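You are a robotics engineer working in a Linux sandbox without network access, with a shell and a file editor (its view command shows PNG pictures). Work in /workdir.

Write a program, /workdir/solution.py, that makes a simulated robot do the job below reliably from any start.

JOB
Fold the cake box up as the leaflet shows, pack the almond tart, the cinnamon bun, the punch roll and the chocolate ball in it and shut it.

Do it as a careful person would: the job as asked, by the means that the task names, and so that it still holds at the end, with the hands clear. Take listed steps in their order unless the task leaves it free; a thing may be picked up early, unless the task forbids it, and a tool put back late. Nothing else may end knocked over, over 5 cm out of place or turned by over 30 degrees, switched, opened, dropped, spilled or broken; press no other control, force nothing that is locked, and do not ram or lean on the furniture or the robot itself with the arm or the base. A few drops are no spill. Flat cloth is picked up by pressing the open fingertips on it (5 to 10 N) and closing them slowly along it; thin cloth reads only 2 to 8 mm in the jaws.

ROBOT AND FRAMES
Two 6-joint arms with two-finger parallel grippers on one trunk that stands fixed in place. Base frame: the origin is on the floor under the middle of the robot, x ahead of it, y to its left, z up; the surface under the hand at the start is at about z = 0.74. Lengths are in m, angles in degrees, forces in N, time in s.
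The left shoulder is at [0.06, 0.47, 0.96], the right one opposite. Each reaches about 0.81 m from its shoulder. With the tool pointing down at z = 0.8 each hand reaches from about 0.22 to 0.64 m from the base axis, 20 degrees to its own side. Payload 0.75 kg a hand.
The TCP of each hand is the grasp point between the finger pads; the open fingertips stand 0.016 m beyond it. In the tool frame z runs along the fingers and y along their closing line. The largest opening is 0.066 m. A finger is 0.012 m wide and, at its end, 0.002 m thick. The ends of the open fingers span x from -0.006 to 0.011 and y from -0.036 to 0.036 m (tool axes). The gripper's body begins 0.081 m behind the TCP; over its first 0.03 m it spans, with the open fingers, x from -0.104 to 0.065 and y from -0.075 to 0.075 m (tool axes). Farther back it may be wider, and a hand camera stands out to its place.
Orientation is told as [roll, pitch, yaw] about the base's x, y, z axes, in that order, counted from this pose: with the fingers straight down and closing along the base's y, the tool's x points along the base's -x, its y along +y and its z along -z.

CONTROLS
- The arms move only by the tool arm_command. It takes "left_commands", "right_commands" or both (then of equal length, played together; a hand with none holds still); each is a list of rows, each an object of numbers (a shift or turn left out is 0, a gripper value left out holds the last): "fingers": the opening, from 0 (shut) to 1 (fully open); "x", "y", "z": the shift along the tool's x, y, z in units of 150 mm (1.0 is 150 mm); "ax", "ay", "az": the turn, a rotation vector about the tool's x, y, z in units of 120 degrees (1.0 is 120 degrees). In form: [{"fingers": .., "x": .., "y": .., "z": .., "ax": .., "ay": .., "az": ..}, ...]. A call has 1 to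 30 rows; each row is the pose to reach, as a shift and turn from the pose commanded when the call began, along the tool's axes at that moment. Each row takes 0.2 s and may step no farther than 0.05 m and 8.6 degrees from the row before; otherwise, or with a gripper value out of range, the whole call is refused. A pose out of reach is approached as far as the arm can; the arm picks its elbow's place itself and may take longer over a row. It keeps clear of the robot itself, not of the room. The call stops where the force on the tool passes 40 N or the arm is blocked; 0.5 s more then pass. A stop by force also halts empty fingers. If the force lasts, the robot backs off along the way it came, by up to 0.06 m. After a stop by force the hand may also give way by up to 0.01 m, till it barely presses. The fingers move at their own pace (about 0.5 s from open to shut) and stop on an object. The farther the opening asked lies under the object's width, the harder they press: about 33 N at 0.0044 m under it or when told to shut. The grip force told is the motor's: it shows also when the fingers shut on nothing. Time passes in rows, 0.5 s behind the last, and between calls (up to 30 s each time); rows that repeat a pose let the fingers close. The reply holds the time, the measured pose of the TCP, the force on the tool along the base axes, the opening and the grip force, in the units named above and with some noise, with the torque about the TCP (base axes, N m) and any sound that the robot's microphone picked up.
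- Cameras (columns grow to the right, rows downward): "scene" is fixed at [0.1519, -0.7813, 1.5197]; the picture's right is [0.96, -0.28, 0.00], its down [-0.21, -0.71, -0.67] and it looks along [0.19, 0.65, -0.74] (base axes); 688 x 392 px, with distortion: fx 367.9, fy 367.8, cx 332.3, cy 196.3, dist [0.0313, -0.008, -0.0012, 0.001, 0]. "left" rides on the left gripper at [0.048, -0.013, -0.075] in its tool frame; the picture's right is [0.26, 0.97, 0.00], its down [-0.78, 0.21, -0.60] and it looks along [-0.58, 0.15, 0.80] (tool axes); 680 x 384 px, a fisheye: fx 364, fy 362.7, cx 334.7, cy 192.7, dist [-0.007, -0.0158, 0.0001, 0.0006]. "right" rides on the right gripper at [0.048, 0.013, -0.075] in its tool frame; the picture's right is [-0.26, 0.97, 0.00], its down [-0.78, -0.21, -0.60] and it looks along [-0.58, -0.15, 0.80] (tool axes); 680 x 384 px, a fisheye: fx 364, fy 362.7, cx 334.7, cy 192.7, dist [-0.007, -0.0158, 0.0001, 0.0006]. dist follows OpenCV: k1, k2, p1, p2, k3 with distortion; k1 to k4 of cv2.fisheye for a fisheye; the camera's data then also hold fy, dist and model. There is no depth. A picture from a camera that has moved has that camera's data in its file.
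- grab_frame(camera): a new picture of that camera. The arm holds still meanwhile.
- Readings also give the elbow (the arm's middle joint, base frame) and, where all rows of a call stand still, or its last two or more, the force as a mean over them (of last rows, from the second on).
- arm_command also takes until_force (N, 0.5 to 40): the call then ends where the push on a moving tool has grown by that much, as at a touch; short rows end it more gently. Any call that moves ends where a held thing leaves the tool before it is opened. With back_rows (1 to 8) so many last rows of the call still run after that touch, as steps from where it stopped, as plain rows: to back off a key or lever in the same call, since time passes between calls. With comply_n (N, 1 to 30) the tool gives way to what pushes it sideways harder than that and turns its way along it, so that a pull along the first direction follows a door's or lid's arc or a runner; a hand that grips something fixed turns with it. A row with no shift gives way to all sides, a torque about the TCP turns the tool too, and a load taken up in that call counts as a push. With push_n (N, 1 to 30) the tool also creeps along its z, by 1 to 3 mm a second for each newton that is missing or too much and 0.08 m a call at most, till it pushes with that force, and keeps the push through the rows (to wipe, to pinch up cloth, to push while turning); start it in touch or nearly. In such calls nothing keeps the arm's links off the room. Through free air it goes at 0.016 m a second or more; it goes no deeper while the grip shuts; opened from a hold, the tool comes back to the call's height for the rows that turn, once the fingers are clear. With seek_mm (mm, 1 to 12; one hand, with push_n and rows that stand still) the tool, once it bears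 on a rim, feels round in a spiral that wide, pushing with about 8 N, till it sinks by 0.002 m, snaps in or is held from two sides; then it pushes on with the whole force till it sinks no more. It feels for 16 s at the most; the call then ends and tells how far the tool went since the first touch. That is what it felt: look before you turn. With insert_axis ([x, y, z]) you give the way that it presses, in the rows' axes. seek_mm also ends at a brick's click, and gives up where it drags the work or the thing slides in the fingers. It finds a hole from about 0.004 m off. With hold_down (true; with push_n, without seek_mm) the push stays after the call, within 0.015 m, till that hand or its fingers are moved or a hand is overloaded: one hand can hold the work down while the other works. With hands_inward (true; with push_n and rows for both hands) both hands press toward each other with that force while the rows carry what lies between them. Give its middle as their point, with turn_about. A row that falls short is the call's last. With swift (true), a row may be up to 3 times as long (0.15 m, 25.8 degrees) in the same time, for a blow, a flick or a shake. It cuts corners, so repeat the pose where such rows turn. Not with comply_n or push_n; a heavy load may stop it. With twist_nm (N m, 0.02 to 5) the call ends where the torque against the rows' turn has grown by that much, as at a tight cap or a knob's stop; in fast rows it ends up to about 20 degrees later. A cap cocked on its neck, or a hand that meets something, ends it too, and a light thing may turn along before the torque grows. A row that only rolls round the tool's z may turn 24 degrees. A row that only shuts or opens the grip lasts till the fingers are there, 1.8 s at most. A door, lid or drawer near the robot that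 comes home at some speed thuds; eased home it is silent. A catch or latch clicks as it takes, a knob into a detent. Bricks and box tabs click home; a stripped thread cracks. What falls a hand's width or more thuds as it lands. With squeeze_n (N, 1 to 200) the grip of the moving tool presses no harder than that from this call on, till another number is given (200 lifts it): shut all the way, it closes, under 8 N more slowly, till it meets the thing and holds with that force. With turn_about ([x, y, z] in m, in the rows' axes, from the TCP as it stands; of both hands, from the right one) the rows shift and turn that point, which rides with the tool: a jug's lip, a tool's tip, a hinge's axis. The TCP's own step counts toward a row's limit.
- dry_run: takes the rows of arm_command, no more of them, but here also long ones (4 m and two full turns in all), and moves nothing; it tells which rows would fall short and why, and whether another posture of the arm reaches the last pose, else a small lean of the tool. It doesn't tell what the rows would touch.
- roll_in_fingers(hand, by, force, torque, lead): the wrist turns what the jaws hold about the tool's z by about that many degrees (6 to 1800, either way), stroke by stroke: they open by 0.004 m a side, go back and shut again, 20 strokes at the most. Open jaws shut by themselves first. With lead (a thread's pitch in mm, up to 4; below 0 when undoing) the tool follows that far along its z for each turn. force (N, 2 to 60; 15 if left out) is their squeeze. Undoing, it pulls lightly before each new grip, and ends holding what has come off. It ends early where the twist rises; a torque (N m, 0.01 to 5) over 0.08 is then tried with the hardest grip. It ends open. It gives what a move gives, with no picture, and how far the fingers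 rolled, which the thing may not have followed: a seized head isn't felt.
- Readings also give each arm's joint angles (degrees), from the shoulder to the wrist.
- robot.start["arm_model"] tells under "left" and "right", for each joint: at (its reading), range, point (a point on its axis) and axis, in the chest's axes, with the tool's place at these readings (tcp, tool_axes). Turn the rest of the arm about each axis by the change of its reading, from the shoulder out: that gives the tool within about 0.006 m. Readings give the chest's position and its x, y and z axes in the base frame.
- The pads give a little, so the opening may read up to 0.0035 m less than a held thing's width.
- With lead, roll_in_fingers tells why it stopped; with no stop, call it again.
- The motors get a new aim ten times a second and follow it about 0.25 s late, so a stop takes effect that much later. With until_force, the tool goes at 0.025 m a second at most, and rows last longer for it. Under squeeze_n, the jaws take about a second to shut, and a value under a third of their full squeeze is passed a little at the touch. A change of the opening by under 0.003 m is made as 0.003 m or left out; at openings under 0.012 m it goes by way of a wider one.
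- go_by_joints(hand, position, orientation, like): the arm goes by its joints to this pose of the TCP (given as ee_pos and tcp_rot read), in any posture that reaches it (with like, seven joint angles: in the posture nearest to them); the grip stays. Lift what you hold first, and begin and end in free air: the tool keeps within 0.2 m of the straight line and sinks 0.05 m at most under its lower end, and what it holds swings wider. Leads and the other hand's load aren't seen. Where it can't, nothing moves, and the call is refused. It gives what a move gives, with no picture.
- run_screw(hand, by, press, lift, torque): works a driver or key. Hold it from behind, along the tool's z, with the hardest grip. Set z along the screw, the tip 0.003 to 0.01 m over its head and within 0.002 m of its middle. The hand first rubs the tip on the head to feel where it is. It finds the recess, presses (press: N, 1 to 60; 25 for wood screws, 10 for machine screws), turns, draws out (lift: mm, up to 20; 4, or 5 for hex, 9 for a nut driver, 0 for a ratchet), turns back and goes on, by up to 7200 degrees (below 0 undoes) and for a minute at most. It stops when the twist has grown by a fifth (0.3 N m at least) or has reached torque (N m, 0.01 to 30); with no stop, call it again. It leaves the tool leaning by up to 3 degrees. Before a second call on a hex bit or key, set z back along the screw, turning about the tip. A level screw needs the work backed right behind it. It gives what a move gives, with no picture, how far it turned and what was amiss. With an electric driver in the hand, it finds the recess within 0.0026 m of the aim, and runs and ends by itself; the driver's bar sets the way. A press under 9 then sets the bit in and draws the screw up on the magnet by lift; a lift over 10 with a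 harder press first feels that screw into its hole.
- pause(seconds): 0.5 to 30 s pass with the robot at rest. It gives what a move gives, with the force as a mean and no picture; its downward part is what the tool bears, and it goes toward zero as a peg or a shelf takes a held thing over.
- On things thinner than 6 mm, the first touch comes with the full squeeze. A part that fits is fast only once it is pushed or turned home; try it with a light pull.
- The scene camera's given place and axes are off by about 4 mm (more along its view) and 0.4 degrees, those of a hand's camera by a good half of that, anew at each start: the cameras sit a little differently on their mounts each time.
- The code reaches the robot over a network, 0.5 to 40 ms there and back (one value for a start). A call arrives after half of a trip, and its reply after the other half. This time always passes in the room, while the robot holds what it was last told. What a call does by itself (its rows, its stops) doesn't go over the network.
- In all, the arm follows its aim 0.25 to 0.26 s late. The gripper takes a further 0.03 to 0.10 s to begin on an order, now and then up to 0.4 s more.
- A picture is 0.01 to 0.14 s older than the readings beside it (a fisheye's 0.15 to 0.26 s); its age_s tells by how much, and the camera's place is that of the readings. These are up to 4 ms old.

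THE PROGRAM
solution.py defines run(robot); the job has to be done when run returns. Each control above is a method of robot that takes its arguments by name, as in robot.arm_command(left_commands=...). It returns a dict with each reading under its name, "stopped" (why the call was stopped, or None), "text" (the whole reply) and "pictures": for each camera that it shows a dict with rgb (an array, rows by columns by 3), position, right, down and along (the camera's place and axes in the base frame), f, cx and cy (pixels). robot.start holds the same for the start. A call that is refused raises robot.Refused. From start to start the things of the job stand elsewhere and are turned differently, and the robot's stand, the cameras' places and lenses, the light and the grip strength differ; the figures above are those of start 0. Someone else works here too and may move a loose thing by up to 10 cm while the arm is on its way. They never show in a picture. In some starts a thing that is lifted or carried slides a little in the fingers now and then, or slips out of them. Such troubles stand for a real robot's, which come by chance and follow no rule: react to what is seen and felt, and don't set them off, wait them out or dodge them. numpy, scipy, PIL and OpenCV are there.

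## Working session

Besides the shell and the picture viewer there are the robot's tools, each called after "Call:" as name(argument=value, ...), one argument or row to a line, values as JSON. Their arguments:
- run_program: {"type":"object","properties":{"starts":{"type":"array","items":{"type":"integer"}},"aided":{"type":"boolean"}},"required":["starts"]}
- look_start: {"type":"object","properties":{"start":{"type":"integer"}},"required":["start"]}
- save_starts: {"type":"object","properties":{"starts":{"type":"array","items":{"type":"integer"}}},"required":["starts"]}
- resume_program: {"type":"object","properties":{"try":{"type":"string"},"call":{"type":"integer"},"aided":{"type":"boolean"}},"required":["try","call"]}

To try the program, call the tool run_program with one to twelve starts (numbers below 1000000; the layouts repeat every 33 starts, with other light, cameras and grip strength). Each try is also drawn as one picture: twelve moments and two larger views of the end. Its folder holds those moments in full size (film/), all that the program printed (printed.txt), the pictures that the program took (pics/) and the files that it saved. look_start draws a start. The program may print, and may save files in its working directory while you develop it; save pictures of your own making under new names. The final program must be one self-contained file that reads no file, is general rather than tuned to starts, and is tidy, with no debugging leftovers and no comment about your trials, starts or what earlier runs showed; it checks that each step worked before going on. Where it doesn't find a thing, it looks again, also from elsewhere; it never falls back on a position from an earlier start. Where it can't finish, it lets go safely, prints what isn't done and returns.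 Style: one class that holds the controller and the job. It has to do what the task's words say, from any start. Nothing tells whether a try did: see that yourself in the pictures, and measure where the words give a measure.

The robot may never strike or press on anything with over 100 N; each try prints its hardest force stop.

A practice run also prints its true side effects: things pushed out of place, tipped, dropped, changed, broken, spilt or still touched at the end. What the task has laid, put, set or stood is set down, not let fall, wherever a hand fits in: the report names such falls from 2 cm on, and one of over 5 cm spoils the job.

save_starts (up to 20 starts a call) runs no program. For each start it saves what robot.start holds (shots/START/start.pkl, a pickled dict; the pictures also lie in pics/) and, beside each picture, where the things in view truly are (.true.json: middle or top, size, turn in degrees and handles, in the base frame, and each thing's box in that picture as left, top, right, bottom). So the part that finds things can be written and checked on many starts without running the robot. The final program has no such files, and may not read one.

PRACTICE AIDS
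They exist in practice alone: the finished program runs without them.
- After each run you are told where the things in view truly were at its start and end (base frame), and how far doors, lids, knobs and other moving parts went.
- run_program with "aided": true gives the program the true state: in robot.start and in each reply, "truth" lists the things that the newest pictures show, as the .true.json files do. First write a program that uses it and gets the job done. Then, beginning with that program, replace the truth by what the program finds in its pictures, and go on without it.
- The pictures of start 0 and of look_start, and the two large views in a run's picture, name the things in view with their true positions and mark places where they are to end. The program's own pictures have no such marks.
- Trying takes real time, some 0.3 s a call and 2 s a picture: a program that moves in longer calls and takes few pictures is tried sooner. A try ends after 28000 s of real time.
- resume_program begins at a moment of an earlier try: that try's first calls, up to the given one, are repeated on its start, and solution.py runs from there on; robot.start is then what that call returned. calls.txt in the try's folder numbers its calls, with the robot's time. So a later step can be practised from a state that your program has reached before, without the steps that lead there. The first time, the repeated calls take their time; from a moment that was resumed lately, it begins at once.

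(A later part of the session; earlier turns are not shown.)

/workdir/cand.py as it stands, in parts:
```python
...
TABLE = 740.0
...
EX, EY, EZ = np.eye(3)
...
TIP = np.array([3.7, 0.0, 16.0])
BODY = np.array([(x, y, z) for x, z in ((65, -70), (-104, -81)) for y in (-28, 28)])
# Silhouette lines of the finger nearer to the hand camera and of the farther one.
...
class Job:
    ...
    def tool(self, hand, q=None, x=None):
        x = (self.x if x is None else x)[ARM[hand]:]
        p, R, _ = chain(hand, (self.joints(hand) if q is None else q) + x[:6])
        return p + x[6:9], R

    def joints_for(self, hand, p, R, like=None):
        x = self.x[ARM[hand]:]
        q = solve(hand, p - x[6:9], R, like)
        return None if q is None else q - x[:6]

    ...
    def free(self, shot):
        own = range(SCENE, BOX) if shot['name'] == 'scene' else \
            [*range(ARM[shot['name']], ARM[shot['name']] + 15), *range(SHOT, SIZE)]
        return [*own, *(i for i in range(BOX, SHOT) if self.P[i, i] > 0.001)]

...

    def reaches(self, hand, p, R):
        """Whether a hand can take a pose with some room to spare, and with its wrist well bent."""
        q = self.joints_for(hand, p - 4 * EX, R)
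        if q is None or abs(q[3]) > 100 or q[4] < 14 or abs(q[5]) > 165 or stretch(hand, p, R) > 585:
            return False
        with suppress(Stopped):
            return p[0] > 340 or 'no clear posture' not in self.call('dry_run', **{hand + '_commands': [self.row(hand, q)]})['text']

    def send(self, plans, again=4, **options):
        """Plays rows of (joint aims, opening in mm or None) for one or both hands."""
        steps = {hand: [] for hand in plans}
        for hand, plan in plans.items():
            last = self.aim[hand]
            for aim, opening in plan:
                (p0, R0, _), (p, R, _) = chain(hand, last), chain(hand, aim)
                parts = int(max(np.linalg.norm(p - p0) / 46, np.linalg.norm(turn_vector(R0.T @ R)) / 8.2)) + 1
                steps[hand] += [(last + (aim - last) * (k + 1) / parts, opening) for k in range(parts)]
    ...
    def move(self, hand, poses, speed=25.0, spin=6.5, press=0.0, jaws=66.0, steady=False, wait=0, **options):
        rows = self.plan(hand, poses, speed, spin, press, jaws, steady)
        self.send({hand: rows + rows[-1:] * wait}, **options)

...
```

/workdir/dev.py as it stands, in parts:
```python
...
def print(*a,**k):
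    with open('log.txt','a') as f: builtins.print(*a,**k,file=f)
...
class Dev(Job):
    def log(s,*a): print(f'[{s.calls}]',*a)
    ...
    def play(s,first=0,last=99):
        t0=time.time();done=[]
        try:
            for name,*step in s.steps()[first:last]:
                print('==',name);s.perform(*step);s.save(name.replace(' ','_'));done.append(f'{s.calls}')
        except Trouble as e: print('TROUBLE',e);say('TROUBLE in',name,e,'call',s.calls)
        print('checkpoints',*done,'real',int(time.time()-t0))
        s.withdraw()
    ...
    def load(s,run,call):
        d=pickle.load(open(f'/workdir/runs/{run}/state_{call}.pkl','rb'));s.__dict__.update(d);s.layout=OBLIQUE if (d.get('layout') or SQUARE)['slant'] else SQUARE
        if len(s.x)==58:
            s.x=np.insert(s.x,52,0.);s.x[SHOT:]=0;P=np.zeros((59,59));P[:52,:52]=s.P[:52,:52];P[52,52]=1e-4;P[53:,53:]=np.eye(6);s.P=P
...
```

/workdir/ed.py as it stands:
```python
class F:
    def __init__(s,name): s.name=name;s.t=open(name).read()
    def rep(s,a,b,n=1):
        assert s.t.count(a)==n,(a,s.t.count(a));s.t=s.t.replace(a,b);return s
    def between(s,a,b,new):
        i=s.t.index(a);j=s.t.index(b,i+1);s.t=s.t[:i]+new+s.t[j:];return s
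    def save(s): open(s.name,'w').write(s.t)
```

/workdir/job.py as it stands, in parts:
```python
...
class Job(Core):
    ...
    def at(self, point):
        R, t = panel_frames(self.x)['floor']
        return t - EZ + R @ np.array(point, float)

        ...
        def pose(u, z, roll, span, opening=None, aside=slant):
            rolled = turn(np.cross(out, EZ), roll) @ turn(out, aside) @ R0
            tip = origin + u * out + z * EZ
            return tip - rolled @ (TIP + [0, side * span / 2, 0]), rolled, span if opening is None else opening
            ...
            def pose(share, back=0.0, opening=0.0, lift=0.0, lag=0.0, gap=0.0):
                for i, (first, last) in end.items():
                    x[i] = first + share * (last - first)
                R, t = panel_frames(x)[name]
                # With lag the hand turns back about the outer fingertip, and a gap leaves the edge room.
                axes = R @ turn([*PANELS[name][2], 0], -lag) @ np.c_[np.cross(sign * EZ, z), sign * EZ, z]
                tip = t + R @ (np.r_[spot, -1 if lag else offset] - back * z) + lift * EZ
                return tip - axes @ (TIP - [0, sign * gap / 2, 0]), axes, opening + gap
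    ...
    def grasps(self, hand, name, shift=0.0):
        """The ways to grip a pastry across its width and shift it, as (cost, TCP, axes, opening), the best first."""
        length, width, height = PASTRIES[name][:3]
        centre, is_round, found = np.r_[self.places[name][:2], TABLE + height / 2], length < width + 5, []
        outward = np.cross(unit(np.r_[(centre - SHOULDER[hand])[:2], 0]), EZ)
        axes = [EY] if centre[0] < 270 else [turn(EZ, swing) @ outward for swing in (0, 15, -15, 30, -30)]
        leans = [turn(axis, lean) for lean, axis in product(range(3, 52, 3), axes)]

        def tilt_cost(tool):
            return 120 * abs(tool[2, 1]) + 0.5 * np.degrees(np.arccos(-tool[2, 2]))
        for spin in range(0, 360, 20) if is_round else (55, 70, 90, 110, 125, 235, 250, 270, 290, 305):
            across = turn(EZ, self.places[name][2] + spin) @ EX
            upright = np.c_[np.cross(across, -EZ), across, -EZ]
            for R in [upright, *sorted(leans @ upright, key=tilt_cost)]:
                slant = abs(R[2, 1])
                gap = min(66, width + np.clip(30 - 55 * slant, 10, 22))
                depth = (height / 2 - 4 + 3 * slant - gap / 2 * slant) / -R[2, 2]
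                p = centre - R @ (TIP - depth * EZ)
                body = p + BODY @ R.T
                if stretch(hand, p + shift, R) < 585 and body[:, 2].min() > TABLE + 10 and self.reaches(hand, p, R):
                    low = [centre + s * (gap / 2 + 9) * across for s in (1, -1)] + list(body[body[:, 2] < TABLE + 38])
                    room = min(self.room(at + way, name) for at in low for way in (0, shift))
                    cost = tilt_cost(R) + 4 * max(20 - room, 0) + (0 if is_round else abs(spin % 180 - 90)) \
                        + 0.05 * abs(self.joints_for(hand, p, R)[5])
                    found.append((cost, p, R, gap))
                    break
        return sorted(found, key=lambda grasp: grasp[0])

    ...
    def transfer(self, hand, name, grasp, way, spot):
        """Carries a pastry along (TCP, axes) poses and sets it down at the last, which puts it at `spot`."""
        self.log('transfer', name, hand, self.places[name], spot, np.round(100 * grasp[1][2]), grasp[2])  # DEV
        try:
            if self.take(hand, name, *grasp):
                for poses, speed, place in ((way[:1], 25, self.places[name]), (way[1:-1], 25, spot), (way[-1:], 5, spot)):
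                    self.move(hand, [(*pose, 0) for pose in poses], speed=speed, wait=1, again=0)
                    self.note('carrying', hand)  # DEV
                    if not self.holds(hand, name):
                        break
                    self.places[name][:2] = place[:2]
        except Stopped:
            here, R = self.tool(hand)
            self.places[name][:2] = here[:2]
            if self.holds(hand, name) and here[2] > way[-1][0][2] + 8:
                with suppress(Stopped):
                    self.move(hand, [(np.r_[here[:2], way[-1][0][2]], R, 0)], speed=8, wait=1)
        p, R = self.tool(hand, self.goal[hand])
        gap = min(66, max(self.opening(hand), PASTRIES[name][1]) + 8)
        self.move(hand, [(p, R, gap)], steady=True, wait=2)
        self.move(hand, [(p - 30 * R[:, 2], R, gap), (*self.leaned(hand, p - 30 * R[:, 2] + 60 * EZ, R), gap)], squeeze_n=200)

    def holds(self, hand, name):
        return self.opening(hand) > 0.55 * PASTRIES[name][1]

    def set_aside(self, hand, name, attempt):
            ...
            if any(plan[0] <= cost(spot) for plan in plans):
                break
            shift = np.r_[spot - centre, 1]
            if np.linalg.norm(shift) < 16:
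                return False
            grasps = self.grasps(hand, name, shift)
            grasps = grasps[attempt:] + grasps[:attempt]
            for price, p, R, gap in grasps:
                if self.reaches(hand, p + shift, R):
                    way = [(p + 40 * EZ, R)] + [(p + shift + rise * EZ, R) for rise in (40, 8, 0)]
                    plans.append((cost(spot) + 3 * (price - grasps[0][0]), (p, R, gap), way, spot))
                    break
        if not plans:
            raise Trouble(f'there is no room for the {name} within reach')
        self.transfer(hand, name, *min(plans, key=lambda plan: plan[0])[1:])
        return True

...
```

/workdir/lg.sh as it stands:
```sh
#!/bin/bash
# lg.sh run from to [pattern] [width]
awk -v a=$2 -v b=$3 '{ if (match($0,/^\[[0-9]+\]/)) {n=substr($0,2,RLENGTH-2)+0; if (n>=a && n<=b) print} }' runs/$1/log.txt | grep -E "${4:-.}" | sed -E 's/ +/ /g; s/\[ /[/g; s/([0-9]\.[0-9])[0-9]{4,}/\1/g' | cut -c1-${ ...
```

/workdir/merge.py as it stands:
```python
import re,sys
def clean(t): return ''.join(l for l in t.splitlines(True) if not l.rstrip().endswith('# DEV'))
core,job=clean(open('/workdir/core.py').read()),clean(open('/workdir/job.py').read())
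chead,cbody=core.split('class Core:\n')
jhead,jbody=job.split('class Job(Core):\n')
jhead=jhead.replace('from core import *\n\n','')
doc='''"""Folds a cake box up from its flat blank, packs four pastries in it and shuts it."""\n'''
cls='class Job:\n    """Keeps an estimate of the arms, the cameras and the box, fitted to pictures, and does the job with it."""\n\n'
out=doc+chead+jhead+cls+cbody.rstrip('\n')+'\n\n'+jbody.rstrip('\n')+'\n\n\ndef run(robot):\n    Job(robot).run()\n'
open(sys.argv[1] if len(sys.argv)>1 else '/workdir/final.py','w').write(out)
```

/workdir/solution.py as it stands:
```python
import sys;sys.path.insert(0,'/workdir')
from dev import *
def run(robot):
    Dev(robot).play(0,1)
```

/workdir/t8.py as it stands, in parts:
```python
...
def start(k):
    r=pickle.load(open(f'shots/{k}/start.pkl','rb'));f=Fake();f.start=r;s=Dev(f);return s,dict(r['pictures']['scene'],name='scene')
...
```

```bash
cd /workdir && cp sol_104.py solution.py; ./lg.sh 107_start56 60 200 'transfer|gripped|carrying|RETRY|top|pastry' 135 | sed 's/| box.*//' | head -36; echo; ./lg.sh 107_start36 40 130 'transfer|gripped|carrying|RETRY|top|pastry' 135 | sed 's/| box.*//' | head -42
```

```text
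[61] pastry almond tart left 0.86 [519.7 64.3 39.4] err [3.7 2.3 -0.6] 0
[64] gripped: tips [26.1 -266.4 5.5] [-10.5 -269.2 10.1] op 37.0 g 1.9 F [-8. -1. 0.] 
[65] gripped: tips [26.3 -266.4 5.5] [-10.8 -269.2 10.1] op 37.5 g 2.6 F [-8. -1. -1.] 
[66] carrying: tips [25.9 -265.6 46. ] [-11.3 -268.4 50.5] op 37.5 g 3.0 F [0. 1. -5.] 
[67] carrying: tips [184.5 -434.1 14.3] [147.4 -437.3 18.9] op 37.5 g 2.4 F [0. -1. 2.] 
[68] carrying: tips [184.9 -433.9 5.6] [147.8 -437. 10.1] op 37.5 g 2.8 F [2. 1. 3.] 
[74] pastry almond tart left 0.80 [557.7 294.7 43.1] err [2.7 2.7 2.1] 0
[77] pastry cinnamon bun left 0.98 [687.6 149.3 0. ] err [2.6 3.3 47. ] 0
[77] transfer cinnamon bun left [687.6 149.3 0. ] [480. 210.] [-63. -32. -71.] 65.3
[81] pastry cinnamon bun left 0.92 [690.1 148.7 0. ] err [5.1 2.7 47. ] 0
[84] gripped: tips [-8.1 -456.8 10.1] [-49.9 -446.1 25. ] op 45.6 g 4.9 F [-1. 1. 2.] 
[85] gripped: tips [-8.7 -456.7 10.5] [-49.4 -446.3 25.2] op 44.5 g 1.3 F [2. 0. 2.] 
[86] gripped: tips [-8.7 -456.7 10.5] [-49.4 -446.3 25.2] op 44.5 g 1.8 F [2. 1. 3.] 
[87] STOP stopped in row 3 (left hand): the held thing left the tool; the commanded pose is now the measured one: tips [-15.8 -453.2 48
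[93] pastry cinnamon bun left 0.07 [686.9 123.9 0. ] err [-2.1 34.9 42. ] 0
[96] pastry cinnamon bun left 0.94 [691.1 91.7 0. ] err [2.1 2.7 42. ] 0
[96] transfer cinnamon bun left [691.1 91.7 0. ] [630. 360.] [-71. 32. -63.] 65.5
[100] pastry cinnamon bun left 0.73 [696.6 85.1 0. ] err [7.6 -3.9 42. ] 0
[103] gripped: tips [-78.1 -445.7 26.7] [-72.3 -403.7 12.1] op 44.8 g 3.4 F [1. -0. 4.] 
[104] gripped: tips [-78.5 -443.2 26.9] [-73.1 -403.8 13.5] op 42.0 g 2.3 F [-1. -1. 3.] 
[105] gripped: tips [-78.5 -443.2 26.9] [-73.1 -403.8 13.5] op 42.0 g 2.2 F [-0. -0. 3.] 
[106] STOP stopped in row 3 (left hand): the held thing left the tool; the commanded pose is now the measured one: tips [-72.6 -428.3 5
[112] pastry cinnamon bun left 0.94 [697.5 95.6 0. ] err [2.5 2.6 43. ] 0
[112] transfer cinnamon bun left [697.5 95.6 0. ] [630. 370.] [-63. -45. -63.] 63.0
[116] pastry cinnamon bun left 0.88 [699.3 93.5 0. ] err [4.3 0.5 43. ] 0
[119] gripped: tips [-63.1 -443.5 12.4] [-80.6 -415.6 29.3] op 37.0 g 2.6 F [-1. -1. 2.] 
[120] gripped: tips [-63.2 -443.4 12.4] [-80.7 -415.5 29.3] op 37.0 g 1.4 F [-2. -1. 0.] 
[121] STOP stopped in row 3 (left hand): the held thing left the tool; the commanded pose is now the measured one: tips [-66.2 -427.7 5
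[127] pastry cinnamon bun left 0.95 [698.1 88.6 0. ] err [3.1 2.6 32. ] 0
[127] transfer cinnamon bun left [698.1 88.6 0. ] [630. 360.] [36. -61. -71.] 63.0
[131] pastry cinnamon bun left 1.04 [698.8 87.2 0. ] err [3.8 1.2 32. ] 0
[134] gripped: tips [-73.3 -414.4 18.4] [-78.9 -425.6 27.9] op 15.7 g 0.3 F [6. 3. 3.] 
[135] gripped: tips [-75.9 -420.1 23.2] [-75.9 -420.1 23.2] op 0.0 g 14.6 F [11. 5. 3.] 
[136] gripped: tips [-75.9 -420.1 23.2] [-75.9 -420.1 23.2] op 0.0 g 14.4 F [11. 5. 3.] 
[142] pastry cinnamon bun left 0.96 [716.5 88. 0. ] err [2.5 2. 28. ] 0
[142] transfer cinnamon bun left [716.5 88. 0. ] [700. 270.] [-13. -77. -63.] 63.0

[54] pastry punch roll left 0.96 [491.4 74.7 34.7] err [-0.6 5.7 179.7] 0
[54] transfer punch roll left [491.4 74.7 34.7] [520. 180.] [-0. 0. -100.] 47.0
[58] pastry punch roll left 0.81 [488.7 71.5 37. ] err [-3.3 2.5 182. ] 0
[61] gripped: tips [38.8 -303. 1.8] [60.4 -307.9 1.9] op 22.1 g 0.9 F [11. -0. 1.] 
[62] gripped: tips [38.8 -303. 1.8] [60.4 -307.9 1.9] op 22.1 g 1.6 F [10. -1. 2.] 
[63] carrying: tips [37.6 -302.3 43. ] [58.9 -307.1 43.1] op 21.8 g 1.1 F [-3. -0. -5.] 
[64] carrying: tips [91.3 -402.8 11. ] [112.6 -407.5 11.2] op 21.8 g 1.0 F [1. 1. 3.] 
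[65] carrying: tips [90.9 -402.7 4.5] [112.1 -407.4 4.6] op 21.8 g 1.1 F [-1. 0. 2.] 
[71] pastry punch roll left 0.97 [522. 184.2 34.7] err [-1. 5.2 179.7] 0
[75] pastry almond tart right 0.85 [659.6 -96. 42.8] err [1.6 3. 180.8] 0
[75] transfer almond tart right [659.6 -96. 42.8] [400. 60.] [63. -5. -78.] 66
[79] pastry almond tart right 0.84 [660.8 -95.6 41.5] err [2.8 3.4 179.5] 0
[82] gripped: tips [-211.6 -301.7 5.3] [-172.2 -304.2 6.9] op 39.5 g 1.5 F [-2. -5. 0.] 
[83] gripped: tips [-211.6 -301.8 5.2] [-172.2 -304.2 6.9] op 39.5 g 0.7 F [-2. -5. 0.] 
[84] carrying: tips [-207. -298.2 41.3] [-171.7 -300.2 43.1] op 35.4 g 2.9 F [-2. -6. -4.] 
[89] RETRY out of reach, approached as far as the arm can: row 3 (row 3: joint 6 at its end (1 is at the shoulder); short by 0.011 m an
```

```bash
cd /workdir && ./lg.sh 107_start36 83 90 . 260 | sed 's/| box.*//' ; ./lg.sh 107_start36 130 330 'transfer|gripped|carrying|RETRY|STOP|pastry' 150 | sed 's/| box.*//' | head -32; for k in 228 162 129 96 221; do ./lg.sh 107_start$k 0 200 'transfer (punch|cinn).* \[6|gripped' 120| sed 's/| box.*//' | grep -A1 transfer; done
```

```text
[83] gripped: tips [-211.6 -301.8 5.2] [-172.2 -304.2 6.9] op 39.5 g 0.7 F [-2. -5. 0.] 
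[84] carrying: tips [-207. -298.2 41.3] [-171.7 -300.2 43.1] op 35.4 g 2.9 F [-2. -6. -4.] 
[85] STOP out of reach, approached as far as the arm can: row 8 (row 8: joint 6 at its end (1 is at the shoulder); short by 0.025 m and 1.0 degrees): tips [-46.9 -266.2 40.3] [-11.1 -267.9 42.4] op 35.9 g 4.5 F [-1. -11. -5.] 
[89] STOP out of reach, approached as far as the arm can: row 3 (row 3: joint 6 at its end (1 is at the shoulder); short by 0.011 m and 1.0 degrees): tips [-56.6 -246.9 147.4] [-4.5 -248.8 151. ] op 52.3 g 0.1 F [-1. -0. -5.] 
[89] RETRY out of reach, approached as far as the arm can: row 3 (row 3: joint 6 at its end (1 is at the shoulder); short by 0.011 m and 1.0 degrees)
[139] pastry punch roll left 0.96 [521.7 184. 34.5] err [-1.3 5. 179.5] 0
[142] pastry almond tart left 0.67 [526.8 -21.5 57.6] err [12.8 -4.5 189.6] 0
[142] transfer almond tart left [526.8 -21.5 57.6] [570. 240.] [-53. 10. -84.] 66
[146] pastry almond tart left 0.60 [531. -47.4 7.3] err [17. -30.4 139.3] 0
[151] pastry almond tart left 0.65 [527. -21.9 54.4] err [13. -4.9 186.4] 0
[151] transfer almond tart left [527. -21.9 54.4] [570. 240.] [-53. 13. -84.] 66
[155] pastry almond tart left 0.63 [528.6 -47.2 2.4] err [14.6 -30.2 134.4] 0
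[158] gripped: tips [-62.3 -272.4 10.2] [-31.2 -241.5 4.3] op 44.2 g 3.0 F [-0. -1. 3.] 
[159] gripped: tips [-62.5 -272.6 10.2] [-31.2 -241.4 4.3] op 44.5 g 3.8 F [-5. -0. 2.] 
[160] carrying: tips [-56.9 -273.4 44.7] [-25.6 -242.3 39. ] op 44.5 g 4.7 F [-9. -1. -5.] 
[161] carrying: tips [90.5 -495.3 20.4] [121.9 -464.3 14.8] op 44.5 g 4.3 F [7. 6. 3.] 
[162] carrying: tips [89.6 -496.3 12.6] [121. -465.2 6.9] op 44.5 g 3.7 F [6. 4. 3.] 
[168] pastry almond tart left 0.20 [592.2 225.5 -65.7] err [6.2 22.5 104.3] 72
[171] pastry almond tart left 0.55 [546.6 225.2 -58.6] err [-39.4 22.2 111.4] 72
[174] pastry almond tart left 0.42 [541.8 238.2 -24.1] err [-44.2 35.2 145.9] 72
[177] pastry almond tart left 0.42 [587.4 227.1 -39.5] err [1.4 24.1 130.5] 72
[180] pastry almond tart left 0.29 [540.6 238.7 -39.6] err [-45.4 35.7 130.4] 72
[183] pastry almond tart left 0.48 [548.9 226. -54.8] err [-37.1 23. 115.2] 72
[186] pastry almond tart left 0.45 [540.9 233.2 71.1] err [-45.1 30.2 241.1] 72
[205] pastry almond tart right 0.34 [499.4 -140.7 -36.3] err [-86.6 -343.7 133.7] 72
[208] pastry almond tart right 0.35 [483.7 -171.6 -58.9] err [-102.3 -374.6 111.1] 72
[211] pastry almond tart right 0.36 [475.8 -159.4 89.1] err [-110.2 -362.4 259.1] 72
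[214] pastry almond tart right 0.29 [475.5 -168.3 -32.8] err [-110.5 -371.3 137.2] 72
[217] pastry almond tart right 0.31 [472.6 -170. 52.5] err [-113.4 -373. 222.5] 72
[220] pastry almond tart right 0.14 [459.4 -198.6 -51.7] err [-126.6 -401.6 118.3] 72
[223] pastry almond tart right 0.23 [503.3 -198.2 43.5] err [-82.7 -401.2 213.5] 72
[244] pastry almond tart left 0.36 [537.7 236.1 -42.6] err [-48.3 33.1 127.4] 72
[247] pastry almond tart left 0.46 [547. 224.3 -52.6] err [-39. 21.3 117.4] 72
[250] pastry almond tart left 0.49 [538.3 236. 60.4] err [-47.7 33. 230.4] 72
[253] pastry almond tart left 0.53 [582.2 225.4 -2.2] err [-3.8 22.4 167.8] 72
[256] pastry almond tart left 0.39 [538. 239.7 -42.8] err [-48. 36.7 127.2] 72
[259] pastry almond tart left 0.45 [549.3 225.1 -54.3] err [-36.7 22.1 115.7] 72
[46] transfer punch roll left [679.4 124.7 -62.6] [540. 240.] [63. 2. -78.] 47.0
[53] gripped: tips [-95.7 -408.3 6.8] [-96. -431.9 6.3] op 23.6 g 1.3 F [4. 1. 1.] 
[54] transfer punch roll left [681.1 125.6 -62.8] [560. 210.] [-67. -1. -74.] 47.0
[61] gripped: tips [-95.4 -434.3 5.8] [-95. -411.1 6.1] op 23.2 g 1.5 F [2. 0. 1.] 
[54] transfer punch roll left [680.9 126.4 -62.8] [560. 210.] [-67. -1. -74.] 47.0
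[61] gripped: tips [-94.9 -435.1 5.2] [-94.4 -411.2 5.4] op 23.9 g 1.7 F [9. 2. 3.] 
[46] transfer punch roll left [680.2 129.5 -62.8] [570. 240.] [-78. 6. -63.] 47.0
[56] transfer punch roll left [680.5 129.7 -62.6] [550. 270.] [-78. 5. -63.] 47.0
[63] gripped: tips [-98.3 -432.6 7. ] [-90.8 -410.5 5.8] op 23.3 g 0.7 F [-2. -2. 0.] 
[76] transfer cinnamon bun left [687.4 148.8 0. ] [620. 350.] [-72. 17. -67.] 66
[83] gripped: tips [-37.2 -475.6 14.4] [-27.5 -430.5 6.7] op 46.8 g 1.7 F [5. 4. 4.] 
```

```bash
cd /workdir && python3 - <<'E'
from ed import F
f=F('core.py')
f.rep("BODY = np.array([(x, y, z) for x, z in ((65, -70), (-104, -81)) for y in (-28, 28)])",
      "BODY = np.array([(x, s * y, z) for x, y, z in ((65, 28, -70), (22, 75, -76), (-22, 75, -76), (-104, 28, -81)) for s in (1, -1)])")
f.save()
f=F('job.py')
f.rep("""            return 120 * abs(tool[2, 1]) + 0.5 * np.degrees(np.arccos(-tool[2, 2]))
""","""            return 120 * abs(tool[2, 1]) + np.interp(np.degrees(np.arccos(-tool[2, 2])), (0, 36, 51), (0, 18, 60))
""")
f.rep("""                    low = [centre + s * (gap / 2 + 9) * across for s in (1, -1)] + list(body[body[:, 2] < TABLE + 38])
                    room = min(self.room(at + way, name) for at in low for way in (0, shift))
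""","""                    low = [centre + s * (gap / 2 + 9) * across for s in (1, -1)] + list(body[body[:, 2] < TABLE + 42])
                    room = min(self.room(at + way, name) + 2.5 * max(at[2] - TABLE - 26, 0) for at in low for way in (0, shift))
""")
f.rep("""                if self.reaches(hand, p + shift, R):
""","""                if self.glides(hand, p + 40 * EZ, shift, R) and self.reaches(hand, p + shift, R):
""")
f.rep("""            here, R = self.tool(hand)
            self.places[name][:2] = here[:2]
            if self.holds(hand, name) and here[2] > way[-1][0][2] + 8:
                with suppress(Stopped):
                    self.move(hand, [(np.r_[here[:2], way[-1][0][2]], R, 0)], speed=8, wait=1)
""","""            here, (p, R, _) = self.tool(hand)[0], grasp
            self.places[name][:2] = here[:2]
            # A pastry that is still held goes back to where it came from, since that place is free.
            if self.holds(hand, name) and here[2] > way[-1][0][2] + 8:
                passed = [pose for pose in way[:-2] if np.linalg.norm((pose[0] - p)[:2]) < np.linalg.norm((here - p)[:2]) + 10]
                with suppress(Stopped):
                    self.move(hand, [(*pose, 0) for pose in (*passed[::-1], (p + 8 * EZ, R), (p + EZ, R))], speed=12, wait=1)
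                    self.places[name][:2] = p[:2]
""")
f.save()
E
grep -n "def reaches" -A 8 core.py job.py | tail -3; python3 - <<'E'
import sys;sys.path.insert(0,'/workdir')
from ed import F
import os
fn='core.py' if 'def reaches' in open('core.py').read() else 'job.py'
F(fn).rep("""    def send(self, plans, again=4, **options):""","""    def glides(self, hand, p, shift, R):
        \"\"\"Whether a hand can shift a pose in a straight line with its wrist bent and short of its stop.\"\"\"
        path = [self.joints_for(hand, p + share * shift, R) for share in np.linspace(0, 1, 14)]
        return all(q is not None and q[4] > 10 and abs(q[5]) < 168 for q in path)

    def send(self, plans, again=4, **options):""").save()
E
python3 merge.py cand.py; python3 - <<'E'
import pickle
s=pickle.load(open('/workdir/shots/0/start.pkl','rb'));m=s['arm_model']['left'];print([j['range'] for j in (m['joints'] if isinstance(m,dict) else m)])
E
python3 plansim.py cand 40 2 3 23 30 > a.txt & python3 plansim.py cand 1; wait; grep -E 'clear|pack|moves' a.txt
```

```text
core.py-594-            return p[0] > 340 or 'no clear posture' not in self.call('dry_run', **{hand + '_commands': [self.row(hand, q)]})['text']
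core.py-595-
core.py-596-    def send(self, plans, again=4, **options):
2 cinnamon bun left [345.  38. -76.] [620.  80.] 0.01 30 0
2 chocolate ball right [ 645. -131.  -16.] [360.  20.] 0.01 30 0
2 cinnamon bun left [620.  80. 154.] [570. 130.] 0.01 30 0
3 almond tart right [ 658.  -99. -138.] [360.  20.] 0.1 36 2
3 chocolate ball left [360.  20. 214.] [610. 170.] 0.08 27 0
5 chocolate ball left [536.   1.   0.] [540. 310.] 0.0 27 0
23 cinnamon bun left [685. 146. -47.] [620. 360.] 0.06 39 0
25 punch roll left [598.  84. -87.] [510. 190.] 0.17 27 2
27 chocolate ball right [575. -32.   0.] [280.  60.] 0.04 30 0
30 punch roll left [678. 130. 117.] [530. 230.] 0.21 39 4
30 cinnamon bun right [573.  -9. -43.] [340.  30.] 0.0 36 0
{'n': 31, 'moves': 210, 'dry': 588, 'bad': 0}
3 16 clear there is no room for the almond tart within reach | at [ 677.  -15. -168.] 785 767
30 6 clear there is no room for the punch roll within reach | at [684.  69. 136.] 742 825
30 26 clear there is no room for the punch roll within reach | at [707.  82. 108.] 754 850
{'n': 160, 'moves': 1529, 'dry': 1046, 'bad': 6, 'fail': 3}Traceback (most recent call last):
  File "<stdin>", line 2, in <module>
KeyError: 'joints'
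```

```bash
cd /workdir && cat > solution.py <<'E'
import sys;sys.path.insert(0,'/workdir')
from dev import *
def run(robot):
    Dev(robot).play(0,1)
E
cat > prep.sh <<'E'
#!/bin/bash
# prep.sh NNN: pastry moves of each start: transfers, stops, and the leaning grasps
for d in runs/$1_*; do echo "== ${d#runs/}: transfers $(grep -c transfer $d/log.txt) carried $(( $(grep -c carrying $d/log.txt) / 3 )) stops $(grep -c STOP $d/log.txt) retries $(grep -c RETRY $d/log.txt)"
./lg.sh ${d#runs/} 0 9999 'transfer|gripped' 120 | sed 's/| box.*//' | awk '/transfer/{if(t!="")print t, g; t=($0 ~ /-[678][0-9]\.\] /)?$0:""; g="(no grip)"} /gripped/{g="-> z " $6 " " $9 " op " $11} END{if(t!="")print t, g}' | sed 's/transfer //' | grep -E "${2:-.}"; done
E
chmod +x prep.sh
```

```text
(no output)
```

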